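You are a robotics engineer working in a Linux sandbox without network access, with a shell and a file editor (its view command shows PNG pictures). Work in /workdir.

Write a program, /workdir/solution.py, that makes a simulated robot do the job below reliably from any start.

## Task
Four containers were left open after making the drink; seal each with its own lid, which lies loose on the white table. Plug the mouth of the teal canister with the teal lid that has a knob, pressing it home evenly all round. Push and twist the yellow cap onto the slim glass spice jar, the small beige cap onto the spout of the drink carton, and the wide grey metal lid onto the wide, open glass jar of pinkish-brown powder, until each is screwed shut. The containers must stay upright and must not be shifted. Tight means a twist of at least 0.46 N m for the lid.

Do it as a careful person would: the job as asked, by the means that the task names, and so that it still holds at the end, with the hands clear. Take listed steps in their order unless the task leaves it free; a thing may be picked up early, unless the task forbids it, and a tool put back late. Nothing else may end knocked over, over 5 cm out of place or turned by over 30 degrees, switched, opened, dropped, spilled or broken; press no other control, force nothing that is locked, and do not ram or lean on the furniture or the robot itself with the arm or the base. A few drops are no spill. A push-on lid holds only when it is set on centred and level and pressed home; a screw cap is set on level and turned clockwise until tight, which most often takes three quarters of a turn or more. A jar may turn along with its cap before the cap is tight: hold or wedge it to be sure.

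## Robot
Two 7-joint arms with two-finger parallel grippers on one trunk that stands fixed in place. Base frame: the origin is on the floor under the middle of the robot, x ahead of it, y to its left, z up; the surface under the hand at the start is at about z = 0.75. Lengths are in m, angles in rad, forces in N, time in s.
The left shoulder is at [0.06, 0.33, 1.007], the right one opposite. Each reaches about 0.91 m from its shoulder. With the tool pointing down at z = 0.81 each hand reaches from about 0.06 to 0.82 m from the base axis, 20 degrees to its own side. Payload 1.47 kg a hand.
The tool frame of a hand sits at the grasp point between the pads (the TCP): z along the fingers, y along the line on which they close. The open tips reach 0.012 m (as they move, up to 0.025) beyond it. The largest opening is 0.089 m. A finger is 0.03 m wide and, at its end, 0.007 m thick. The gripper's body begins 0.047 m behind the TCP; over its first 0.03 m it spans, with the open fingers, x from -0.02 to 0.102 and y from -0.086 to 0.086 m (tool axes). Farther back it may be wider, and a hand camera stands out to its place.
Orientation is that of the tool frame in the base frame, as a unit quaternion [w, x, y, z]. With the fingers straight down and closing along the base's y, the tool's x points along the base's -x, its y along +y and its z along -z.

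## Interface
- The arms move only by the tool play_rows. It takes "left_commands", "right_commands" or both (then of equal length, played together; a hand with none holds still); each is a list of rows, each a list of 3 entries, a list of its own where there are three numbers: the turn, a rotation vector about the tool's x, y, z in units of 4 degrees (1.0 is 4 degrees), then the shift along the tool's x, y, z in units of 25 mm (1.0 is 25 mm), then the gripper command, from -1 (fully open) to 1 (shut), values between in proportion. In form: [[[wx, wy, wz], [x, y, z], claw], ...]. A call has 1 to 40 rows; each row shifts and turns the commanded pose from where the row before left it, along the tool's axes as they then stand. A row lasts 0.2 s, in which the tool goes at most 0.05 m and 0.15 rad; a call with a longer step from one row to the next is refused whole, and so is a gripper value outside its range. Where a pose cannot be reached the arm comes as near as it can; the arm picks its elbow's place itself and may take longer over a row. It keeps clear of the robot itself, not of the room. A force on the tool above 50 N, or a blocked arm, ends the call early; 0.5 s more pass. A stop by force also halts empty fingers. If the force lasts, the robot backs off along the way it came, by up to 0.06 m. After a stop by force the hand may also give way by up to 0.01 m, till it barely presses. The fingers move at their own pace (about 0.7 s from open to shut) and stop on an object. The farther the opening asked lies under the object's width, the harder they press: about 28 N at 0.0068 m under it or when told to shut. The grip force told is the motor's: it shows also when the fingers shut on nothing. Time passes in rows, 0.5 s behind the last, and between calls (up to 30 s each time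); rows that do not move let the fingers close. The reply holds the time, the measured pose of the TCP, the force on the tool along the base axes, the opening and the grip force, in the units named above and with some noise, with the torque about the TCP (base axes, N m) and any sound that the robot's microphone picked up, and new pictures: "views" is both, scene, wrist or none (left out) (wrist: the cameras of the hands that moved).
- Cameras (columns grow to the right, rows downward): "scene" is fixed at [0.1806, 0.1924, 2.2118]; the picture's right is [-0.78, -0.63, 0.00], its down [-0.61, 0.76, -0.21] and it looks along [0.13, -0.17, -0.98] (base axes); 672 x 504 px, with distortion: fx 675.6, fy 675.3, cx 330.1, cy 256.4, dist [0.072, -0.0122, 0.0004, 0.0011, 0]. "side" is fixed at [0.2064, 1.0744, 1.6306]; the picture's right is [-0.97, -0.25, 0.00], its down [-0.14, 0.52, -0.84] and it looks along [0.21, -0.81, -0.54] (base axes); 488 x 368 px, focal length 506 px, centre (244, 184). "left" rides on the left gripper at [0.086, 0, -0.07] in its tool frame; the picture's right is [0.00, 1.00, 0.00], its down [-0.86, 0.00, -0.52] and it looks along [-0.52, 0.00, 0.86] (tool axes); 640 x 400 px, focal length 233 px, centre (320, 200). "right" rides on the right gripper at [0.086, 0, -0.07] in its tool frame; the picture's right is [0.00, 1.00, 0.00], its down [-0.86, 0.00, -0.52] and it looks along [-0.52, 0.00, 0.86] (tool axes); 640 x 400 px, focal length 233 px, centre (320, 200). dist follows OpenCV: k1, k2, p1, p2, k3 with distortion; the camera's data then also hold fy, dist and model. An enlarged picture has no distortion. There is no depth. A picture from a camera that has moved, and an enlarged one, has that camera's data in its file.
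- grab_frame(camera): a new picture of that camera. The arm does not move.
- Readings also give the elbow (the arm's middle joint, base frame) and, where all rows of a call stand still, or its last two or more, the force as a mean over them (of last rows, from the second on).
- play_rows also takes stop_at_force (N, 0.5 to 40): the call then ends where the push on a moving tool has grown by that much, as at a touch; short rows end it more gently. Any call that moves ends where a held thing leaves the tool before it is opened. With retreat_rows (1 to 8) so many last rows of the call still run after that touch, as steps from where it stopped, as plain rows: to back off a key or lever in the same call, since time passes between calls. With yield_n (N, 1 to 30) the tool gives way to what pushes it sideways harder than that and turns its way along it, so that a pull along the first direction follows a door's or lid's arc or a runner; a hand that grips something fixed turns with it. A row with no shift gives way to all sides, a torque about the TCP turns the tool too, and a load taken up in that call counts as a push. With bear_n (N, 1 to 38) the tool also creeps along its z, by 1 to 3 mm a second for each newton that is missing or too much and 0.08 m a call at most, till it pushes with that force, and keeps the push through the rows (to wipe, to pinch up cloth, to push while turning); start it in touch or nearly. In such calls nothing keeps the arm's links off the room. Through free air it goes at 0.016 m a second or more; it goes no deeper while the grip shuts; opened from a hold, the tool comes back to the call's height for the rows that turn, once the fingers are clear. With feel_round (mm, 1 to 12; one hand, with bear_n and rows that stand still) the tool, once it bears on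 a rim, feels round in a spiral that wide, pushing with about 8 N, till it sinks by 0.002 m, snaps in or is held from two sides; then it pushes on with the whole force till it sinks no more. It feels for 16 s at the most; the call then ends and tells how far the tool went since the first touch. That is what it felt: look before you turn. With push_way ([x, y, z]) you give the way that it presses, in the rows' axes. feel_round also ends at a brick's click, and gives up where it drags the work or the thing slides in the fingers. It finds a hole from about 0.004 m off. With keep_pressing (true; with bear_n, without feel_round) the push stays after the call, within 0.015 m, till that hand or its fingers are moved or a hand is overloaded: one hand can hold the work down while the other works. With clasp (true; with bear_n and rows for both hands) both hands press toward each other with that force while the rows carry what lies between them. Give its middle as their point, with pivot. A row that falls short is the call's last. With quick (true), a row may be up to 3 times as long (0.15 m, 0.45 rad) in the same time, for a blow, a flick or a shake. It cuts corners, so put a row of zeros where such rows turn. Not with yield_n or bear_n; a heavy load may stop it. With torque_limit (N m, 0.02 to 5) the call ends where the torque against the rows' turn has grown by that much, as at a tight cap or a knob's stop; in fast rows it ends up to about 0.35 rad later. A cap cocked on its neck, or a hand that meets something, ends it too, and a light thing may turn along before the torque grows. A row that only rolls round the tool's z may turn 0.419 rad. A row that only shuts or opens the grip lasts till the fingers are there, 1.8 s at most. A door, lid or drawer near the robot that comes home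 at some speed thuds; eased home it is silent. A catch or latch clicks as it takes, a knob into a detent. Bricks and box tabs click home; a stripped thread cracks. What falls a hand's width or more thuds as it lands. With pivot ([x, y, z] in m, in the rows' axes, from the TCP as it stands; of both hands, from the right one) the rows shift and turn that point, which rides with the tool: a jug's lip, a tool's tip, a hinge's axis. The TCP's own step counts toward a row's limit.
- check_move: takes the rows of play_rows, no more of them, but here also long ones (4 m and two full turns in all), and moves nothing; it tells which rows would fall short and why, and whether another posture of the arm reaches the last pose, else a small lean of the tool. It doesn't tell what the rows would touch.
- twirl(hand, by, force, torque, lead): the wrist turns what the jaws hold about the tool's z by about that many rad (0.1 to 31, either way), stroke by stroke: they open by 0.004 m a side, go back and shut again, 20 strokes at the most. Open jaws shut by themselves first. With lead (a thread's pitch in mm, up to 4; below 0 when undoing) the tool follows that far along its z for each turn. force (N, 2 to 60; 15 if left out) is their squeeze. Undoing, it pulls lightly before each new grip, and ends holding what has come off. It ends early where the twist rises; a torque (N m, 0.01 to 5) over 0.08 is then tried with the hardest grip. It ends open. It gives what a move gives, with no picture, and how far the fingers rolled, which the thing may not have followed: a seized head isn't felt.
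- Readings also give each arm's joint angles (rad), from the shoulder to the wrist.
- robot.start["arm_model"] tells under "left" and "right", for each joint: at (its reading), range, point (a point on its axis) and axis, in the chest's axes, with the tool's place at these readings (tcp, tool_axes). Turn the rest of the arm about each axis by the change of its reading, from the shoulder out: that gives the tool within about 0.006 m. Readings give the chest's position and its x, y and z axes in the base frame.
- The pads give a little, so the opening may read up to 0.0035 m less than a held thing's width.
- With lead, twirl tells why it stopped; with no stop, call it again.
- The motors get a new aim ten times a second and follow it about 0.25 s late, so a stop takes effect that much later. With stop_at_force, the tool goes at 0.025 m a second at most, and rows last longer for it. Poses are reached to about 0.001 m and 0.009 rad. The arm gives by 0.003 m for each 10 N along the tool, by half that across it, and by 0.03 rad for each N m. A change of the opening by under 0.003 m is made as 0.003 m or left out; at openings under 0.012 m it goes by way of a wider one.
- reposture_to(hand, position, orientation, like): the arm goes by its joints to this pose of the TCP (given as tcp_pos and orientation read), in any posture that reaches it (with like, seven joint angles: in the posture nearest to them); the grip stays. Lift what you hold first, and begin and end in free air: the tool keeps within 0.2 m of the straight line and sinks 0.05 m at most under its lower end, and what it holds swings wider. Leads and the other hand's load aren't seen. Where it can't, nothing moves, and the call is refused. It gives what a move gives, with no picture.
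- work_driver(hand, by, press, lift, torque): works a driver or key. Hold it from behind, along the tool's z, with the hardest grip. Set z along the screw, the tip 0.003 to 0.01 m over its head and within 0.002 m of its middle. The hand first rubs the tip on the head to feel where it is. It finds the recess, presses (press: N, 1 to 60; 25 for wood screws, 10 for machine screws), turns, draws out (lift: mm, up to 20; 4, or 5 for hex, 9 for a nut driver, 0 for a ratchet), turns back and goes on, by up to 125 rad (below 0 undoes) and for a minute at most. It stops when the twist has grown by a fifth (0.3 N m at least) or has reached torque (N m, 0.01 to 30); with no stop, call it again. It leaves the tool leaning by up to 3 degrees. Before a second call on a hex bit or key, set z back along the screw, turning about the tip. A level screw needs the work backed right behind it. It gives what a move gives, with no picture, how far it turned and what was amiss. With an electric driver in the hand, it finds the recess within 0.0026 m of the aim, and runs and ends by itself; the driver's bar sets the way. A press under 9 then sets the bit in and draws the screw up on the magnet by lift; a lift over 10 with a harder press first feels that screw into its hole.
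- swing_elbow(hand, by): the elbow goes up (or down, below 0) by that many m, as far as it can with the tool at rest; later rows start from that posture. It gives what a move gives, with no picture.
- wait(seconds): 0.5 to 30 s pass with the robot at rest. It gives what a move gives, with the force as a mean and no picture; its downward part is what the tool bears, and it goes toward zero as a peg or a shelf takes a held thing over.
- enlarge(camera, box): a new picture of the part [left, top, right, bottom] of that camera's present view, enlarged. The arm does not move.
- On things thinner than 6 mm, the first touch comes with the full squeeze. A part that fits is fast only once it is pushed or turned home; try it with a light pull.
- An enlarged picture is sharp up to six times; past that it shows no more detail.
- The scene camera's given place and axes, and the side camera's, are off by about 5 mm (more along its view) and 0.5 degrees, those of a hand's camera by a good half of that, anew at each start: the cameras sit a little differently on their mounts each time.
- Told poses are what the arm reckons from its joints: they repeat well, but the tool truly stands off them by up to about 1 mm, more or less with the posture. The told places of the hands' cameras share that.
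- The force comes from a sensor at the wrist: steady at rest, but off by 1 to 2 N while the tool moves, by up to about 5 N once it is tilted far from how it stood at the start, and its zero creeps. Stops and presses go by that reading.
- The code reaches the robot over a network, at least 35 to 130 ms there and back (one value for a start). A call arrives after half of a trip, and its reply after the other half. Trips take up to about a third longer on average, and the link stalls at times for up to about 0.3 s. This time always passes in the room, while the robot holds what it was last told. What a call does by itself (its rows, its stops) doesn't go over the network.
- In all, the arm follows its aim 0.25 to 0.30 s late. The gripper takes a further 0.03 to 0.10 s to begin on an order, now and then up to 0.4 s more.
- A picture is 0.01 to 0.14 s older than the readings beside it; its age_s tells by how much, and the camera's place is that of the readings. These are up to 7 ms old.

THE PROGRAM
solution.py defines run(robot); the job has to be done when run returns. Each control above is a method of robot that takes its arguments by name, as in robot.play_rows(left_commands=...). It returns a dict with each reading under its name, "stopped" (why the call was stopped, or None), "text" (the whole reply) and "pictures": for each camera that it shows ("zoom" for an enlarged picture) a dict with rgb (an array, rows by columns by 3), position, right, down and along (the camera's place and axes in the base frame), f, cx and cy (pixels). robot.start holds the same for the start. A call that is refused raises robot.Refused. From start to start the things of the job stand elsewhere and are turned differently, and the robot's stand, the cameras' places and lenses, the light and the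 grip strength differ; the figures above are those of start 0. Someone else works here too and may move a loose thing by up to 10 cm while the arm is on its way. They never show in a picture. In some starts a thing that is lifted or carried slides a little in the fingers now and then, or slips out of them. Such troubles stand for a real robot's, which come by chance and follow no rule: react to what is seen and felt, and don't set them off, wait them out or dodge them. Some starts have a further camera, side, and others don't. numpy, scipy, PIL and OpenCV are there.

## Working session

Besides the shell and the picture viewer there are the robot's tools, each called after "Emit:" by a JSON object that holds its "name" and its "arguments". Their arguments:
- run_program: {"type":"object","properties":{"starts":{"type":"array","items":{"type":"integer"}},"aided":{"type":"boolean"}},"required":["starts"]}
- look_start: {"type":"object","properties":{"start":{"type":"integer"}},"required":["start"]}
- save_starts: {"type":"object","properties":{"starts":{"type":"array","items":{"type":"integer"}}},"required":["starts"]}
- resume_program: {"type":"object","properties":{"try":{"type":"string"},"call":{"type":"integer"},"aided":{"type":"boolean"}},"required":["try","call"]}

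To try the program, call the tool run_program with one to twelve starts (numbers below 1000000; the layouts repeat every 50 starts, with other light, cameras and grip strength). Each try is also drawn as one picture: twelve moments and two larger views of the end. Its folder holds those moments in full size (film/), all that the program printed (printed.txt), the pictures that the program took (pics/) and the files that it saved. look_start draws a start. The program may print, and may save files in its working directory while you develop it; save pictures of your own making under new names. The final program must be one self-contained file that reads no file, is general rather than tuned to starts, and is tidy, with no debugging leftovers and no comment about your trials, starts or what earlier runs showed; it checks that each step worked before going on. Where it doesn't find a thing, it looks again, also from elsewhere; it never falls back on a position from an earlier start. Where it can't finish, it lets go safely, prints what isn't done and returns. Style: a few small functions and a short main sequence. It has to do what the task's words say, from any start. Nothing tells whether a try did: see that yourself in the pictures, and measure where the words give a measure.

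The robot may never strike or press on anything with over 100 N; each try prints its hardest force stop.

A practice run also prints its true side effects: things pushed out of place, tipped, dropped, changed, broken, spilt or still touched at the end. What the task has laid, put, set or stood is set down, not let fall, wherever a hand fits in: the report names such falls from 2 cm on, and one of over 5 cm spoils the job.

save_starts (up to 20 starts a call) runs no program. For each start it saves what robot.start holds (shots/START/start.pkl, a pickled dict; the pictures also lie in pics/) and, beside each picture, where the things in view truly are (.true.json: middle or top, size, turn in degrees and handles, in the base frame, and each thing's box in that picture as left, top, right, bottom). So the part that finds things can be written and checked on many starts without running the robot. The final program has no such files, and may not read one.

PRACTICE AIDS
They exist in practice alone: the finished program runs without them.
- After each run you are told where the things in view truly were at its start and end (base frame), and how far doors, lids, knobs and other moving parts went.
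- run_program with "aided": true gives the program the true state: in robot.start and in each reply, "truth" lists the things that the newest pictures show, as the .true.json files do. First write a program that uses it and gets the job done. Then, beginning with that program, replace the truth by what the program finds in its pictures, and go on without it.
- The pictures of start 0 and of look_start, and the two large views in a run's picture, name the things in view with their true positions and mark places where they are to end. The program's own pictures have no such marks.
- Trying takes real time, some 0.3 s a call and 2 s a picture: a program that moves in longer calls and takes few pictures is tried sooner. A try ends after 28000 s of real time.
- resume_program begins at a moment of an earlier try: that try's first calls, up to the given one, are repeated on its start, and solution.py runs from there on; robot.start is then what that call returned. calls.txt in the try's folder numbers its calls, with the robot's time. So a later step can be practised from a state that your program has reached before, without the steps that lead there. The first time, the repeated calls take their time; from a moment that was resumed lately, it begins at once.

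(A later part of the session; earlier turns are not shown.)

```bash
cd /workdir && ls && cat x0.py && cat e13.py
```

```text
e1.py
e10.py
e11.py
e12.py
e13.py
e2.py
e3.py
e4.py
e5.py
e6.py
e7.py
e8.py
e9.py
lg.sh
log.txt
mont.py
pics
runs
shots
solution.py
start0
t1.py
t2.py
tab.py
tab2.py
v
x0.py
import numpy as np, cv2, pickle
from scipy.spatial.transform import Rotation as Rot
np.set_printoptions(precision=4,suppress=True,linewidth=160)
_L=open('log.txt','w')
def print(*a):
    _L.write(' '.join(str(x) for x in a)+'\n'); _L.flush()
UP=np.array([0,0,1.])
DOWN=np.diag([-1.,1,-1])
def rz(a): return Rot.from_rotvec([0,0,a]).as_matrix()
def ry(a): return Rot.from_rotvec([0,a,0]).as_matrix()
def tool(yaw=0,lean=0,spin=0): return rz(yaw)@ry(-lean)@DOWN@rz(spin)
class Bot:
    def __init__(s,robot):
        s.r=robot; s.last=robot.start; s.grip={h:(1 if robot.start[h+'_grip_force']>5 else -1) for h in('left','right')}; s.truth={}
        s.note(robot.start)
    def note(s,o):
        if 'left_tcp_pos' in o: s.last=o
        for t in o.get('truth',[]) or []:
            if 'size' in t:
                n=t['name'].split()[0]
                if n=='lid': n={27:'beige',39:'yellow',61:'grey',112:'teal'}.get(int(round(t['size'][0]*1000)),'lid?')
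                s.truth[n]=t
        return o
    def pose(s,h):
        q=s.last[h+'_orientation']
        return np.array(s.last[h+'_tcp_pos']),Rot.from_quat([q[1],q[2],q[3],q[0]]).as_matrix()
    def rows(s,h,p1,R1,step=.04,turn=.14,n=None):
        p0,R0=s.pose(h)
        w=Rot.from_matrix(R0.T@R1).as_rotvec(); d=np.asarray(p1)-p0
        n=n or max(1,int(np.ceil(max(np.linalg.norm(d)/step,np.linalg.norm(w)/turn))))
        return [[list(w/n/np.radians(4)),list((R0@Rot.from_rotvec(w*i/n).as_matrix()).T@d/n/.025),s.grip[h]] for i in range(n)]
    def play(s,h,rows,**k):
        for i in range(0,len(rows),40):
            o=s.note(s.r.play_rows(**{h+'_commands':rows[i:i+40]},**k))
            if o['stopped']: break
        return o
    def go(s,h,p,R=None,step=.04,turn=.14,**k):
        if R is None: R=s.pose(h)[1]
        o=s.play(h,s.rows(h,p,R,step,turn),**k)
        p1,R1=s.pose(h)
        if np.linalg.norm(p1-p)>.003 and not o['stopped']: print('go',h,np.asarray(p),'err',(p1-p)*1000,'rot',Rot.from_matrix(R1@R.T).as_rotvec(),'q',np.array(o[h+'_joint angles']))
        return o
    def jaw(s,h,w,n=1):
        s.grip[h]=float(np.clip(1-2*w/.089,-1,1))
        return s.play(h,[[[0,0,0],[0,0,0],s.grip[h]]]*n)
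    def show(s,h,tag=''):
        o=s.last
        print(tag,'t',o['time_s'],'p',np.array(o[h+'_tcp_pos']),'F',np.array(o[h+'_wrist_force']),'T',np.array(o[h+'_ft_torque']),'w',o[h+'_gripper_width'],o[h+'_grip_force'],'stop',(o['stopped'] or '')[:110])
    def extra(s,o):
        x=([l for l in o['text'].split('\n') if not l.startswith(('left_','right_','chest','time_s','head pan','stopped in','left joints','right joints'))])
        if x: print('   TEXT:',x)
def project(pic,P):
    d=np.asarray(P)-pic['position']
    z=d@pic['along']
    return np.stack([pic['cx']+pic['f']*(d@pic['right'])/z,pic['cy']+pic['f']*(d@pic['down'])/z],-1)
def zoom(b,cam,pic,P,rad):
    u,v=project(pic,P); r=rad*pic['f']/((np.asarray(P)-pic['position'])@pic['along'])
    H,W=pic['rgb'].shape[:2]
    o=b.r.enlarge(camera=cam,box=[int(max(0,u-r)),int(max(0,v-r)),int(min(W,u+r)),int(min(H,v+r))])
    return o

def tip(w): return np.interp(w,[0,.015,.027,.045,.061,.075,.089],[.0242,.0253,.025,.0235,.021,.017,.012])
def rot(a,t):
    K=np.array([[0,-a[2],a[1]],[a[2],0,-a[0]],[-a[1],a[0],0]])
    return np.eye(3)+np.sin(t)*K+(1-np.cos(t))*K@K
class Kin:
    def __init__(s,start,h):
        m=start['arm_model'][h]; c=np.array(start['chest position']); A=np.array(start['chest axes']).T
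        s.at=np.array(m['at']); s.lo,s.hi=np.array(m['range']).T
        s.pt=np.array(m['point'])@A.T+c; s.ax=np.array(m['axis'])@A.T; s.ax/=np.linalg.norm(s.ax,axis=1)[:,None]
        s.p=A@m['tcp']+c; s.R=Rot.from_matrix(A@np.array(m['tool_axes']).T).as_matrix()
    def fk(s,q):
        R=np.eye(3); t=np.zeros(3); P=[];Z=[]
        for i in range(7):
            P.append(R@s.pt[i]+t); Z.append(R@s.ax[i])
            Q=rot(s.ax[i],q[i]-s.at[i]); t=t+R@(s.pt[i]-Q@s.pt[i]); R=R@Q
        return R@s.p+t,R@s.R,np.array(P),np.array(Z)
    def ik(s,p,R,q,n=60):
        q=np.array(q,float)
        for i in range(n):
            p0,R0,P,Z=s.fk(q)
            e=np.r_[p-p0,.3*Rot.from_matrix(R@R0.T).as_rotvec()]
            if np.linalg.norm(e)<3e-4: return q
            J=np.vstack([np.cross(Z,p0-P).T,.3*Z.T])
            d=J.T@np.linalg.solve(J@J.T+1e-4*np.eye(6),e)
            q=np.clip(q+d*min(1,.4/np.abs(d).max()),s.lo+.02,s.hi-.02)
        return None
def quat(R):
    x,y,z,w=Rot.from_matrix(R).as_quat(); return [w,x,y,z]
def nominal(h,p,q7=0):
    s=1 if h=='left' else -1
    a=np.arctan2(p[1]-.33*s,p[0]-.06)
    return np.array([-s*a,.1,0,1.7,0,1.5,q7])
def repose(b,h,p,R,like):
    o=b.note(b.r.reposture_to(hand=h,position=list(map(float,p)),orientation=quat(R),like=list(map(float,like))))
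    print('repose',np.array(like),'->',np.array(o[h+'_joint angles']),o['time_s']); return o
def turn(b,h,ang,piv,step=.1,**k):
    """clockwise about the vertical through piv"""
    p,R=b.pose(h); n=max(1,int(np.ceil(abs(ang)/step)))
    w=R.T@(-UP)*ang/n/np.radians(4)
    o=b.play(h,[[list(w),[0,0,0],b.grip[h]]]*n,pivot=list(R.T@(np.array([piv[0],piv[1],piv[2]])-p)),**k)
    return o
def yawof(b,h):
    R=b.pose(h)[1]; return np.degrees(np.arctan2(R[1,1],R[0,1]))
def things(b,cam='scene',*names):
    o=b.r.grab_frame(camera=cam); b.truth={}; b.note(o)
    print('     ',' | '.join(f"{n} {b.truth[n]['centre']} y{b.truth[n]['yaw']} t{b.truth[n]['tilt']} {b.truth[n]['foot_top_z']}" for n in names if n in b.truth))
KJ=np.array([1255,1255,700,700,700,940,940.])
def compliance(k,q):
    p,R,P,Z=k.fk(np.array(q)); J=np.vstack([np.cross(Z,p-P).T,Z.T])
    C=J/KJ@J.T; C[:3,:3]+=R@np.diag([.00015,.00015,.0003])@R.T; C[3:,3:]+=.025*np.eye(3)
    return C
def wrench(b,h): return np.r_[b.last[h+'_wrist_force'],b.last[h+'_ft_torque']]
def nudge(b,h,d,n=3,still=2,**kw):
    p,R=b.pose(h); d=np.array(d,float)
    n=max(n,int(np.linalg.norm(d[:3])/.004)+1)
    return b.play(h,[[list(R.T@d[3:]/np.radians(4)/n),list(R.T@d[:3]/.025/n),b.grip[h]]]*n+[[[0,0,0],[0,0,0],b.grip[h]]]*still,**kw)
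def at_corner(c,R,w,x=0):
    out=np.array([R[0,0],R[1,0],0]); out/=np.linalg.norm(out)
    return np.asarray(c)+x*out-R@[-.015,0,tip(w)]
def near(b,J,cam='scene'):
    o=b.r.grab_frame(camera=cam); print('     ',[(t['name'],t['centre'],t['yaw'],t['tilt']) for t in o['truth'] if 'yaw' in t and np.hypot(t['centre'][0]-J[0],t['centre'][1]-J[1])<.03])
def exact(b,h,p,R):
    b.go(h,p,R)
    p1,R1=b.pose(h)
    if np.linalg.norm(p1-p)>.0008: b.go(h,p,R)
def run(robot):
    b=Bot(robot); h='left'; k=Kin(robot.start,h)
    b.go('right',[.3,-.45,1.15],tool())
    x,y,lean=.62,.20,.8
    a=np.arctan2(y-.33,x-.06); R=tool(a,lean,np.pi); c=np.array([.38,.25,.75]); w=.048
    p=at_corner(c,R,w)+[0,0,.003]
    repose(b,h,p+[0,0,.15],R,k.ik(p+[0,0,.15],R,nominal(h,p)))
    G=lambda w:1-2*w/.089
    for off in (0,.001,.0014,.002,.0028):
        b.jaw(h,.06,3); b.jaw(h,w,3); s=f'off {off}: {b.last[h+"_gripper_width"]}'
        b.jaw(h,w+off,3); s+=f' {b.last[h+"_gripper_width"]} |'
        b.go(h,p+[0,0,.02],R); b.go(h,p,R); W0=wrench(b,h); tot=np.zeros(6)
        for N in (10,20,30,38,44,44,44):
            W=wrench(b,h)-W0; e=np.array([0,0,N,0,0,0])-np.r_[W[:3],0,0,0]; e[3:]+=np.cross(c-b.pose(h)[0],e[:3])
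            d=-compliance(k,b.last[h+'_joint angles'])@e; t=b.last['time_s']
            o=nudge(b,h,d,still=0); tot+=d
            s+=f' N{(wrench(b,h)-W0)[2]:.0f} w{o[h+"_gripper_width"]*1000:.1f} g{o[h+"_grip_force"]} t{o["time_s"]-t:.1f};'
            if o['stopped']: s+=o['stopped']; tot*=0; break
        nudge(b,h,-tot); b.go(h,p+[0,0,.03],R); s+=f' up w{b.last[h+"_gripper_width"]}'
        print(s)
```

```bash
cd /workdir && cat e11.py && echo ------ && cat e12.py && echo ----- && cat e9.py && cat lg.sh && ls runs && cat tab2.py
```

```text
def run(robot):
    b=Bot(robot); h='left'; k=Kin(robot.start,h); b.grip[h]=1-2*.075/.089
    J=np.array([.934,.3165,.857]); lean=.95; A=.3; w=.048
    a=np.arctan2(J[1]-.33,J[0]-.06)
    p,R=b.pose(h); b.go(h,p+[0,0,.03],R); b.jaw(h,w,3)
    R=tool(a-A,lean,np.pi); p=at_corner(J,R,w)
    exact(b,h,p+[0,0,.01],R); Wb=wrench(b,h); b.show(h,'end bias')
    R=tool(a+A,lean,np.pi); p=at_corner(J,R,w)
    exact(b,h,p+[0,0,.01],R); Wa=wrench(b,h); b.show(h,'over'); near(b,J)
    b.go(h,p-[0,0,.01],R,step=.001,stop_at_force=3); b.show(h,'touch'); J[2]=(b.pose(h)[0]+R@[-.015,0,tip(w)])[2]; print(J)
    def atJ(f=0):
        W=wrench(b,h)-(Wa+(Wb-Wa)*f); W[3:]+=np.cross(b.pose(h)[0]-J,W[:3]); return W
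    def servo(N,f,gain=1):
        e=np.array([0,0,N,0,0,0])-atJ(f); e[5]=0; e[4]=0; e[3]*=.5
        e[3:]+=np.cross(J-b.pose(h)[0],e[:3])
        d=-gain*compliance(k,b.last[h+'_joint angles'])@e
        return d*min(1,.008/np.linalg.norm(d[:3]))
    way=np.array([0,0,-1.])
    def st(tag,f=0): print(tag,atJ(f),b.pose(h)[0]+b.pose(h)[1]@[-.015,0,tip(w)],b.last[h+'_gripper_width'],b.last[h+'_grip_force'],b.last['time_s'],(b.last['stopped'] or '')[:70]); b.extra(b.last)
    def bear(N,f=0,gain=.9,n=5):
        e=np.array([0,0,N,0,0,0])-atJ(f); e[5]=0; e[4]=0; e[3]*=.5
        e[3:]+=np.cross(J-b.pose(h)[0],e[:3])
        d=-gain*compliance(k,b.last[h+'_joint angles'])@e
        nudge(b,h,d,n=n,still=3,bear_n=N,push_way=list(b.pose(h)[1].T@way)); st(f'bear {N}',f)
    for N in (8,16,24,31,38,38,38): bear(N)
    near(b,J)
    for i in range(3): b.note(robot.wait(seconds=.5)); st('wait')
    n=6
    for i in range(n):
        turn(b,h,2*A/10,J,step=.02,bear_n=38,push_way=list(b.pose(h)[1].T@way)); f=(i+1)/10
        st('turn',f); near(b,J)
------
def run(robot):
    b=Bot(robot); h='left'; k=Kin(robot.start,h)
    b.go('right',[.3,-.45,1.15],tool())
    for (x,y,lean,dy,lat) in ((.72,.335,.3,0,0),(.80,.30,.7,0,0),(.80,.30,1.1,0,0),(.88,.30,.95,0,0),(.88,.30,.95,0,-.25)):
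        a=np.arctan2(y-.33,x-.06); R=tool(a+dy,lean,np.pi)
        c=np.array([x,y,.75]); p=at_corner(c,R,0)+[0,0,.003]
        q=k.ik(p+[0,0,.15],R,nominal(h,p))
        b.jaw(h,0)
        repose(b,h,p+[0,0,.15],R,q)
        b.go(h,p+[0,0,.02],R); b.go(h,p,R); b.go(h,p,R)
        W0=wrench(b,h); cp=b.pose(h)[0]
        nudge(b,h,[0,0,-.004,0,0,0]); cp=cp+[0,0,-.004]
        for i in range(24):
            W=wrench(b,h)-W0; N=W[2]+(7 if W[2]<18 else 2)
            e=np.array([lat*N,0,N,0,0,0])-np.r_[W[:3],0,0,0]; e[:2]*=.6; e[3:]+=np.cross(c-b.pose(h)[0],e[:3])
            d=-compliance(k,b.last[h+'_joint angles'])@e
            q=np.array(b.last[h+'_joint angles']); p0,R0,P,Z=k.fk(q); Jm=np.vstack([np.cross(Z,p0-P).T,Z.T]); err=cp-b.pose(h)[0]
            o=nudge(b,h,d); cp=cp+d[:3]
            if o['stopped'] or W[2]>45: break
        print((x,y,lean,lat),'last good W',W,'err',err*1000,np.linalg.norm(err),'next',np.linalg.norm(err+d[:3]),'tau',Jm.T@W,o['stopped'])
        if not o['stopped']:
            for i in range(5): nudge(b,h,np.r_[-err/5,0,0,0])
        b.go(h,p+[0,0,.15],R)
-----
def run(robot):
    b=Bot(robot); h='left'; k=Kin(robot.start,h)
    b.go('right',[.3,-.45,1.15],tool())
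    y=np.array([.617,.36,.752]); J=np.array(b.truth['carob']['centre'][:2]+[.853]); lean=.95; A=.33
    R=tool(0,lean,np.pi); p=at_corner(y,R,.061)
    repose(b,h,p+[0,0,.25],R,k.ik(p+[0,0,.25],R,nominal(h,p)))
    b.jaw(h,.08,2)
    b.go(h,p+[0,0,.03],R); b.go(h,p,R,step=.01); b.show(h,'at')
    b.jaw(h,0); b.show(h,'grip')
    b.go(h,p+[0,0,.17],R,views='wrist'); b.show(h,'lift')
    a=np.arctan2(J[1]-.33,J[0]-.06)
    R=tool(a+A,lean,np.pi); p=at_corner(J+[0,0,.002],R,.061)
    b.go(h,p+[0,0,.05],R); exact(b,h,p+[0,0,.003],R); b.show(h,'over'); W0=wrench(b,h)
    o=b.go(h,p-[0,0,.02],R,step=.001,stop_at_force=4,views='wrist'); b.show(h,'touch'); near(b,J)
    z=b.pose(h)[0][2]
    for s in range(10):
        C=compliance(k,b.last[h+'_joint angles']); F=[0,0,5 if s==0 else 13]
        d=-C@np.r_[F,np.cross(J-b.pose(h)[0],F)]
        nudge(b,h,d); W0b=wrench(b,h)-W0
        for j in range(2): turn(b,h,A,J,step=.06)
        W1=wrench(b,h); z=b.pose(h)[0][2]; p1=b.pose(h)[0]
        nudge(b,h,-d); b.jaw(h,.075); W1=W1-wrench(b,h)
        tz=W1[5]+np.cross(p1-J,W1[:3])[2]
        print(s,W0b,W1,'tz %.3f'%tz,z); near(b,J)
        R=tool(a+A,lean,np.pi); p=at_corner(J,R,.061); p[2]=z
        turn(b,h,-2*A,J,step=.14); exact(b,h,p,R); W0=wrench(b,h)
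        if tz>.125: break
        b.jaw(h,0)
d=$(ls -d /workdir/runs/* | tail -1); echo $d; cat $d/log.txt | cut -c1-${1:-260}
003_start34
004_start34
005_start34
006_start34
007_start34
008_start34
009_start34
010_start5
011_start29
012_start29
013_start29
014_start29
015_start29
016_start5
017_start5
import json,glob,pickle,sys,os,numpy as np
for s in sorted(int(x) for x in os.listdir('shots')):
    seen={}
    for f in glob.glob(f'shots/{s}/pics/*.true.json'):
        for t in json.load(open(f))['things']:
            if 'size' in t: seen[t['name'][:6]+str(int(t['size'][0]*1000))]=t
    st=pickle.load(open(f'shots/{s}/start.pkl','rb'))
    o=[]
    for k in ['canist106','spice 43','almond90','carob 72']:
        t=seen.get(k)
        if not t: o.append('-'); continue
        c=t['centre']
        o.append(f"{k[:5]} {c[0]:.2f},{c[1]:+.2f} L{np.hypot(c[0]-.06,c[1]-.33):.2f} R{np.hypot(c[0]-.06,c[1]+.33):.2f} |")
    off=None
    for k,b in [('lid39',(0,0)),('lid27',(-.07,-.5)),('lid61',(.08,.09))]:
        if k in seen: off=np.array(seen[k]['centre'][:2])-b
    print(s,len(st['pictures']),' '.join(o),off, [k for k in seen if k[:3] not in('lid','can','spi','alm','car')])
```

```bash
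cd /workdir && sed -i 's/c=np.array(\[.38,.25,.75\])/c=np.array([.80,.30,.75])/; s/x,y,lean=.62,.20,.8/x,y,lean=.80,.30,.8/' e13.py && cat x0.py e13.py > solution.py && python tab2.py | head -40
```

```text
0 4 canis 0.56,-0.20 L0.73 R0.52 | spice 0.28,+0.12 L0.30 R0.50 | almon 0.26,-0.05 L0.43 R0.34 | carob 0.79,+0.10 L0.76 R0.84 | [0.415 0.22 ] []
1 4 canis 0.41,+0.21 L0.37 R0.64 | spice 0.42,+0.10 L0.43 R0.56 | almon 0.34,-0.15 L0.56 R0.34 | carob 0.76,+0.26 L0.71 R0.92 | [0.55  0.268] []
2 4 canis 0.36,-0.19 L0.60 R0.33 | spice 0.59,+0.15 L0.56 R0.72 | almon 0.34,-0.07 L0.49 R0.38 | carob 0.76,+0.22 L0.71 R0.89 | [0.494 0.22 ] []
3 4 canis 0.40,-0.08 L0.53 R0.42 | spice 0.43,+0.18 L0.40 R0.63 | almon 0.60,-0.15 L0.72 R0.57 | carob 0.84,+0.17 L0.80 R0.93 | [0.5   0.246] []
4 4 canis 0.28,-0.15 L0.53 R0.28 | spice 0.55,-0.01 L0.59 R0.58 | almon 0.27,-0.41 L0.77 R0.22 | carob 0.84,+0.02 L0.84 R0.86 | [0.45  0.063] ['kitche170']
5 4 canis 0.61,-0.20 L0.77 R0.57 | spice 0.64,-0.06 L0.70 R0.64 | almon 0.37,-0.21 L0.62 R0.33 | carob 0.52,+0.06 L0.54 R0.60 | [0.529 0.22 ] []
6 4 canis 0.29,-0.20 L0.58 R0.26 | spice 0.55,+0.17 L0.52 R0.70 | almon 0.45,-0.18 L0.64 R0.41 | carob 0.85,+0.26 L0.80 R0.99 | [0.476 0.22 ] []
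7 4 canis 0.43,+0.10 L0.44 R0.56 | spice 0.47,+0.29 L0.41 R0.75 | almon 0.37,-0.20 L0.61 R0.34 | carob 0.73,+0.21 L0.68 R0.86 | [0.55  0.251] []
8 4 canis 0.41,+0.03 L0.46 R0.51 | spice 0.57,+0.21 L0.53 R0.74 | almon 0.62,-0.16 L0.74 R0.58 | carob 0.87,+0.24 L0.82 R0.99 | [0.504 0.22 ] []
9 4 canis 0.48,-0.13 L0.62 R0.46 | spice 0.83,+0.23 L0.78 R0.95 | almon 0.80,-0.28 L0.96 R0.74 | carob 0.80,+0.12 L0.77 R0.87 | [0.639 0.17 ] []
10 4 canis 0.38,-0.02 L0.48 R0.44 | spice 0.53,+0.15 L0.50 R0.67 | almon 0.35,-0.33 L0.72 R0.29 | carob 0.69,+0.33 L0.63 R0.91 | [0.519 0.22 ] []
11 4 canis 0.45,-0.00 L0.51 R0.51 | spice 0.61,+0.20 L0.57 R0.77 | almon 0.38,-0.19 L0.62 R0.35 | carob 0.78,+0.18 L0.74 R0.88 | [0.529 0.22 ] []
12 4 canis 0.43,-0.02 L0.51 R0.49 | spice 0.64,-0.05 L0.70 R0.65 | almon 0.74,-0.12 L0.82 R0.71 | carob 0.90,+0.25 L0.85 R1.02 | [0.55  0.264] []
13 4 canis 0.49,-0.13 L0.63 R0.48 | spice 0.48,+0.12 L0.47 R0.61 | almon 0.73,-0.27 L0.90 R0.67 | carob 0.75,+0.27 L0.69 R0.92 | [0.538 0.17 ] []
14 4 canis 0.37,-0.12 L0.54 R0.38 | spice 0.36,+0.09 L0.38 R0.51 | almon 0.60,-0.12 L0.70 R0.58 | carob 0.67,+0.38 L0.62 R0.94 | [0.497 0.27 ] []
15 4 canis 0.38,-0.03 L0.48 R0.44 | spice 0.85,+0.17 L0.80 R0.93 | almon 0.45,-0.37 L0.80 R0.39 | carob 0.73,+0.15 L0.69 R0.83 | [0.584 0.22 ] []
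16 4 canis 0.38,-0.01 L0.47 R0.46 | spice 0.64,+0.33 L0.58 R0.88 | almon 0.37,-0.16 L0.58 R0.35 | carob 0.81,+0.23 L0.75 R0.93 | [0.45  0.269] []
17 4 canis 0.35,-0.05 L0.48 R0.41 | spice 0.63,-0.10 L0.72 R0.61 | almon 0.44,-0.18 L0.64 R0.41 | carob 0.77,+0.12 L0.74 R0.84 | [0.58 0.17] []
18 4 canis 0.45,+0.03 L0.49 R0.53 | spice 0.45,-0.09 L0.57 R0.46 | almon 0.61,-0.26 L0.81 R0.56 | carob 0.81,+0.16 L0.77 R0.89 | [0.543 0.22 ] []
19 4 canis 0.47,-0.08 L0.58 R0.48 | spice 0.45,+0.06 L0.48 R0.55 | almon 0.66,-0.27 L0.85 R0.60 | carob 0.82,+0.10 L0.79 R0.87 | [0.479 0.12 ] []
20 4 canis 0.59,+0.07 L0.59 R0.66 | spice 0.67,+0.23 L0.62 R0.83 | almon 0.57,-0.15 L0.70 R0.54 | carob 0.80,+0.30 L0.74 R0.97 | [0.6   0.264] []
21 4 canis 0.38,-0.17 L0.60 R0.36 | spice 0.53,+0.15 L0.50 R0.67 | almon 0.34,-0.31 L0.70 R0.29 | carob 0.69,+0.24 L0.64 R0.86 | [0.505 0.22 ] []
22 4 canis 0.31,-0.12 L0.52 R0.32 | spice 0.32,+0.11 L0.34 R0.51 | almon 0.42,-0.42 L0.83 R0.37 | carob 0.86,+0.18 L0.81 R0.95 | [0.47 0.22] []
23 4 canis 0.35,-0.01 L0.45 R0.43 | spice 0.33,+0.19 L0.31 R0.59 | almon 0.44,-0.15 L0.61 R0.42 | carob 0.84,+0.28 L0.79 R0.99 | [0.45  0.243] []
24 4 canis 0.48,+0.02 L0.52 R0.54 | spice 0.41,+0.17 L0.39 R0.61 | almon 0.40,-0.24 L0.67 R0.35 | carob 0.85,+0.20 L0.80 R0.95 | None []
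25 4 canis 0.37,+0.08 L0.40 R0.51 | spice 0.55,-0.06 L0.62 R0.56 | almon 0.54,-0.23 L0.73 R0.49 | carob 0.80,+0.17 L0.75 R0.89 | [0.482 0.22 ] []
26 4 canis 0.46,+0.02 L0.51 R0.53 | spice 0.73,+0.21 L0.68 R0.86 | almon 0.39,-0.26 L0.68 R0.34 | carob 0.79,+0.34 L0.73 R0.99 | None []
27 4 canis 0.70,-0.15 L0.80 R0.67 | spice 0.54,+0.30 L0.48 R0.79 | almon 0.37,-0.15 L0.57 R0.36 | carob 0.74,+0.26 L0.69 R0.90 | [0.55  0.209] []
28 4 canis 0.41,-0.04 L0.51 R0.45 | spice 0.54,+0.20 L0.50 R0.71 | almon 0.61,-0.11 L0.71 R0.59 | carob 0.88,+0.24 L0.83 R1.00 | [0.525 0.27 ] []
29 4 canis 0.33,+0.11 L0.35 R0.52 | spice 0.77,+0.20 L0.73 R0.89 | almon 0.37,-0.03 L0.47 R0.43 | carob 0.93,+0.32 L0.87 R1.09 | [0.537 0.27 ] []
30 4 canis 0.39,-0.12 L0.56 R0.39 | spice 0.37,+0.31 L0.31 R0.71 | almon 0.46,-0.36 L0.80 R0.40 | carob 0.75,+0.33 L0.69 R0.95 | [0.469 0.27 ] ['coaste100']
31 4 canis 0.25,+0.01 L0.37 R0.39 | spice 0.63,+0.27 L0.57 R0.83 | almon 0.54,-0.15 L0.68 R0.51 | carob 0.84,+0.20 L0.79 R0.94 | [0.45  0.252] []
32 4 canis 0.41,-0.10 L0.55 R0.42 | spice 0.54,+0.04 L0.56 R0.60 | almon 0.51,-0.36 L0.82 R0.45 | carob 0.79,+0.20 L0.74 R0.90 | [0.543 0.27 ] []
33 4 canis 0.48,-0.12 L0.62 R0.47 | spice 0.63,+0.07 L0.62 R0.69 | almon 0.66,-0.27 L0.84 R0.60 | carob 0.91,+0.30 L0.85 R1.06 | [0.6   0.216] []
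34 4 canis 0.33,-0.11 L0.52 R0.34 | spice 0.54,+0.03 L0.56 R0.60 | almon 0.58,-0.23 L0.76 R0.53 | carob 0.62,+0.22 L0.57 R0.79 | [0.5   0.248] []
```

Emit:
{"name": "run_program", "arguments": {"starts": [5], "aided": true}}

```text
start 5: the program ran to its end; ended at 80 s after 57 calls; force stops 0; side effects: none; picture: runs/018_start5/film.png
truly, at the start (base frame, m): canister middle [0.611, -0.203, 0.817], turned 14.0 degrees; spice jar middle [0.644, -0.059, 0.8], turned -40.0 degrees; almond drink carton middle [0.37, -0.21, 0.851], turned -108.0 degrees; carob jar middle [0.522, 0.055, 0.801], turned -88.0 degrees; lid middle [0.529, 0.22, 0.759], turned -90.0 degrees
truly, at the end (base frame, m): canister middle [0.611, -0.203, 0.817], turned 14.0 degrees; spice jar middle [0.644, -0.059, 0.8], turned -40.0 degrees; almond drink carton middle [0.37, -0.21, 0.851], turned -108.0 degrees; carob jar middle [0.522, 0.055, 0.801], turned -88.0 degrees; lid middle [0.609, 0.31, 0.757], turned -90.0 degrees; kitchen scale middle [0.705, 0.5, 0.759], turned -87.0 degrees; kitchen scale tare button middle [0.622, 0.44, 0.769], slid to -0.0 (shut 0.0, open 0.002); almonds jar middle [1.0, 0.43, 0.806], turned -82.0 degrees; lid middle [1.0, 0.43, 0.859], turned -82.0 degrees; small dish middle [0.804, 0.04, 0.763], turned -90.0 degrees; lid middle [0.529, 0.22, 0.759], turned -90.0 degrees; lid middle [0.679, 0.04, 0.772], turned -90.0 degrees; syrup bottle middle [1.025, 0.12, 0.833], turned -96.0 degrees; mug middle [0.935, 0.585, 0.797], turned 60.0 degrees; syrup bottle flip lid middle [1.025, 0.12, 0.921], turned to -0.0 degrees (shut 0.0, open 150.0); painted mug middle [0.879, -0.098, 0.801], turned -90.0 degrees
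truly, parts that move: kitchen scale tare button slides from 0 (shut) to 2 (open) mm: -0 at the start, -0 to -0 on the way, -0 at the end; syrup bottle flip lid turns from 0 (shut) to 150 (open) degrees: -0 at the start, -0 to -0 on the way, -0 at the end
```

```bash
cd /workdir && sh lg.sh 400
```

```text
/workdir/runs/018_start5
repose [ 0.0403  0.5684  0.      1.7581  0.      0.015  -0.0001] -> [ 0.038  0.571  0.002  1.756 -0.012  0.017  0.012] 5.6
off 0: 0.0481 0.0481 | N5 w48.1 g0.0 t1.2; N19 w48.8 g1.8 t1.4; N29 w46.4 g5.6 t1.8; N1 w44.5 g0.3 t1.7;stopped in row 3 (left hand): the arm was blocked (hand on something outside); the commanded pose is now the measured one up w0.0484
off 0.001: 0.0484 0.0484 | N7 w48.4 g0.4 t1.2; N19 w48.8 g1.3 t1.4; N30 w49.7 g3.2 t1.2; N1 w49.1 g0.0 t2.5;stopped in row 3 (left hand): the arm was blocked (hand on something outside); the commanded pose is now the measured one up w0.0491
off 0.0014: 0.0484 0.0484 | N7 w48.4 g0.7 t1.2; N18 w49.1 g2.0 t1.4; N29 w49.7 g4.0 t1.3; N2 w48.4 g0.1 t1.7;stopped in row 3 (left hand): the arm was blocked (hand on something outside); the commanded pose is now the measured one up w0.0484
off 0.002: 0.0484 0.0484 | N7 w48.4 g0.1 t1.3; N18 w48.8 g1.3 t1.4; N28 w49.7 g3.1 t1.2; N2 w48.4 g0.3 t1.7;stopped in row 3 (left hand): the arm was blocked (hand on something outside); the commanded pose is now the measured one up w0.0484
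off 0.0028: 0.0484 0.0511 | N7 w51.7 g0.6 t1.2; N16 w48.1 g0.0 t2.0; N33 w43.9 g8.5 t1.9; N3 w50.8 g0.0 t2.3;stopped in row 3 (left hand): the arm was blocked (hand on something outside); the commanded pose is now the measured one up w0.0517
```

```bash
cd /workdir
cat > x1.py <<'E'
import numpy as np, cv2, pickle
from scipy.spatial.transform import Rotation
np.set_printoptions(precision=4,suppress=True,linewidth=200)
_L=open('log.txt','w')
def print(*a):
    _L.write(' '.join(str(x) for x in a)+'\n'); _L.flush()
UP=np.array([0,0,1.])
def rot(v): return cv2.Rodrigues(np.asarray(v,float))[0]
def rotvec(R): return Rotation.from_matrix(R).as_rotvec()
def tool(yaw=0,lean=0,spin=0): return rot(UP*yaw)@rot([0,-lean,0])@np.diag([1.,-1,-1])@rot(UP*spin)
def tip(w): return np.interp(w,[0,.015,.027,.045,.061,.075,.089],[.0242,.0253,.025,.0235,.021,.017,.012])
KJ=np.array([1255,1255,700,700,700,940,940.])
TRUTH={}
def note(o):
    for t in o.get('truth',[]) or []:
        if 'size' in t:
            n=t['name'].split()[0]
            if n=='lid':
                n={27:'beige',39:'yellow',61:'grey',112:'teal'}.get(int(round(t['size'][0]*1000)),'lid?')
                if n=='grey' and abs(t['centre'][2]-.859)<.0011 and t['centre'][0]>.86 and t['centre'][1]>.26 and any(u['name'].startswith('almonds') and np.hypot(*(np.array(u['centre'])-t['centre'])[:2])<.01 for u in o['truth'] if 'centre' in u): continue
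            if t['name'].startswith('almond drink'): n='carton'
            TRUTH[n]=t
class Arm:
    def __init__(s,robot,name):
        s.robot=robot; s.name=name; st=robot.start
        m=st['arm_model'][name]; c=np.array(st['chest position']); A=np.array(st['chest axes']).T
        s.at=np.array(m['at']); s.lo,s.hi=np.array(m['range']).T
        s.pt=np.array(m['point'])@A.T+c; s.ax=np.array(m['axis'])@A.T; s.ax/=np.linalg.norm(s.ax,axis=1)[:,None]
        s.p0=A@m['tcp']+c; s.R0=Rotation.from_matrix(A@np.array(m['tool_axes']).T).as_matrix()
        s.side=1 if name=='left' else -1; s.shoulder=np.array([.06,.33*s.side,1.007])
        s.read(st); s.aim=(s.p,s.R); s.claw=1 if st[name+'_grip_force']>5 else 1-2*min(.089,s.width+.0002)/.089
    def read(s,o):
        n=s.name; s.o=o; note(o)
        w,x,y,z=o[n+'_orientation']; s.R=Rotation.from_quat([x,y,z,w]).as_matrix(); s.p=np.array(o[n+'_tcp_pos'])
        s.q=np.array(o[n+'_joint angles']); s.W=np.r_[o[n+'_wrist_force'],o[n+'_ft_torque']]; s.width=o[n+'_gripper_width']; s.stopped=o.get('stopped')
        x=[l for l in o.get('text','').split('\n') if not l.startswith(('left_','right_','chest','time_s','head pan','stopped in','left joints','right joints','truth')) and len(l)<400 and l.strip()]
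        if x and o is not s.robot.start: print('   TEXT:',x)
        return o
    def fk(s,q):
        R=np.eye(3); t=np.zeros(3); P=[];Z=[]
        for i in range(7):
            P.append(R@s.pt[i]+t); Z.append(R@s.ax[i])
            Q=rot(s.ax[i]*(q[i]-s.at[i])); t=t+R@(s.pt[i]-Q@s.pt[i]); R=R@Q
        p=R@s.p0+t; P=np.array(P); Z=np.array(Z)
        return p,R@s.R0,np.vstack([np.cross(Z,p-P).T,Z.T]),P
    def ik(s,p,R,q=None):
        if q is None: q=[-s.side*np.arctan2(*(p-s.shoulder)[1::-1]),.1,0,1.7,0,1.5,0]
        q=np.array(q,float); k=np.array([1,1,1,.3,.3,.3])
        for i in range(60):
            p0,R0,J,_=s.fk(q); e=k*np.r_[p-p0,rotvec(R@R0.T)]; J=k[:,None]*J
            if np.linalg.norm(e)<3e-4: return q
            d=J.T@np.linalg.solve(J@J.T+1e-4*np.eye(6),e)
            q=np.clip(q+d*min(1,.4/np.abs(d).max()),s.lo+.02,s.hi-.02)
    def compliance(s,q):
        p,R,J,_=s.fk(q); C=J/KJ@J.T
        C[:3,:3]+=R@np.diag([.00015,.00015,.0003])@R.T; C[3:,3:]+=.025*np.eye(3)
        return C
    def follow(s,poses,**k):
        for i in range(0,len(poses),40):
            rows=[]; p,R=s.aim
            for p1,R1 in poses[i:i+40]:
                rows.append([list(rotvec(R.T@R1)/np.radians(4)),list(R.T@(p1-p)/.025),s.claw]); p,R=p1,R1
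            s.read(s.robot.play_rows(**{s.name+'_commands':rows},**k))
            s.aim=(s.p,s.R) if s.stopped else (p,R)
            if s.stopped: break
        return s.o
    def line(s,p,R,step=.04,turn=.14):
        p0,R0=s.aim; w=rotvec(R@R0.T); d=p-p0
        n=max(1,int(np.ceil(max(np.linalg.norm(d)/step,np.linalg.norm(w)/turn))))
        return [(p0+d*i/n,rot(w*i/n)@R0) for i in range(1,n+1)]
    def go(s,p,R=None,step=.04,turn=.14,**k):
        R=s.aim[1] if R is None else R; p=np.array(p,float)
        s.follow(s.line(p,R,step,turn),**k)
        if np.linalg.norm(s.p-p)>.003 and not s.stopped: print('go',s.name,p,'err',(s.p-p)*1000,'rot',rotvec(s.R@R.T),'q',s.q)
        return s.o
    def exact(s,p,R):
        s.go(p,R)
        for i in range(2):
            s.aim=(s.p,s.R)
            if np.linalg.norm(s.p-p)>.0006 or np.linalg.norm(rotvec(R@s.R.T))>.006: s.go(p,R)
    def jaw(s,w,n=1):
        s.claw=float(np.clip(1-2*w/.089,-1,1)); return s.follow([s.aim]*n)
    def repose(s,p,R,like=None):
        like=s.ik(p,R) if like is None else like
        x,y,z,w=Rotation.from_matrix(R).as_quat()
        s.read(s.robot.reposture_to(hand=s.name,position=list(map(float,p)),orientation=[w,x,y,z],like=list(map(float,like)))); s.aim=(s.p,s.R)
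    def rest(s): s.follow([s.aim]*3); return s.W
    def show(s,tag=''): print(tag,'t',s.o['time_s'],'p',s.p,'W',s.W,'w',s.width,s.o[s.name+'_grip_force'],(s.stopped or '')[:110])
    def strained(s,p,R,c,F,tz=0):
        """commanded pose that holds the tool at p,R while force F at c and torque tz act on it"""
        d=-s.compliance(s.ik(p,R,s.q))@np.r_[F,np.cross(c-p,F)+UP*tz]
        return p+d[:3],rot(d[3:])@R
def at_corner(c,R,w): return np.asarray(c)-R@[-.015,0,tip(w)]
def about(p,R,c,a):
    Q=rot(UP*a); return c+Q@(p-c),Q@R
def near(robot,J,cam='scene'):
    o=robot.grab_frame(camera=cam); ts=[t for t in o['truth'] if 'yaw' in t and np.hypot(t['centre'][0]-J[0],t['centre'][1]-J[1])<.03]
    ts.sort(key=lambda t:t['centre'][2])
    print('     ',[(t['name'],t['centre'],t['yaw'],t['tilt']) for t in ts],'rel',(ts[-1]['yaw']-ts[0]['yaw'])%360 if len(ts)>1 else None)
def project(pic,P):
    d=np.asarray(P)-pic['position']; z=d@pic['along']
    return np.stack([pic['cx']+pic['f']*(d@pic['right'])/z,pic['cy']+pic['f']*(d@pic['down'])/z],-1)
E
cat > f1.py <<'E'
def tpress(a,J,yaw,lean,w,N,A,tz,limit=None):
    a.jaw(w+.012,2); a.jaw(w,2); a.jaw(w+.002)
    R=tool(yaw+A/2,lean); p=at_corner(J,R,w)
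    a.exact(p+UP*.008,R); W0=a.rest()
    a.go(p-UP*.01,R,step=.001,stop_at_force=3); a.show('touch')
    J=J.copy(); J[2]=(a.p+a.R@[-.015,0,tip(w)])[2]; print(J)
    p=at_corner(J,R,w); off=np.zeros(3)
    for n in (10,20,20):
        P,Q=a.strained(p,R,J,UP*n); a.follow(a.line(P+off,Q,.005)+[(P+off,Q)]*3)
        W=a.W-W0; C=a.compliance(a.q); e=UP*n-W[:3]
        print(n,W,'p err',(a.p-p)*1000,rotvec(a.R@R.T),a.width,a.stopped)
        off=off-np.linalg.solve(np.linalg.inv(C)[:3,:3],e)
    print('off',off*1000)
    poses=[]
    for n,t,ang in [(20+(N-20)*i/6,0,0) for i in range(1,7)]+[(N,0,0)]+[(N,tz*min(1,i/7),-A*i/12) for i in range(1,13)]+[(N,tz,-A)]*3+[(N-(N-15)*i/5,tz*(1-i/5),-A) for i in range(1,6)]:
        P,Q=a.strained(*about(p,R,J,ang),J,UP*n,t); poses.append((P+off,Q))
    a.follow(poses,**({'torque_limit':limit} if limit else {})); a.show('twisted')
    p,R=about(p,R,J,-A); a.go(p+UP*.02,R,step=.005); a.show('up')
def run(robot):
    a=Arm(robot,'left')
    J=np.array([.934,.3165,.857]); lean=.95
    yaw=np.arctan2(J[1]-.33,J[0]-.06)
    a.go(a.p+UP*.03); near(robot,J)
    for N in (36,42,46,49):
        tpress(a,J,yaw,lean,.050,N,.3,.011*N); near(robot,J)
E
cat x1.py f1.py > solution.py
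```

```text
(no output)
```

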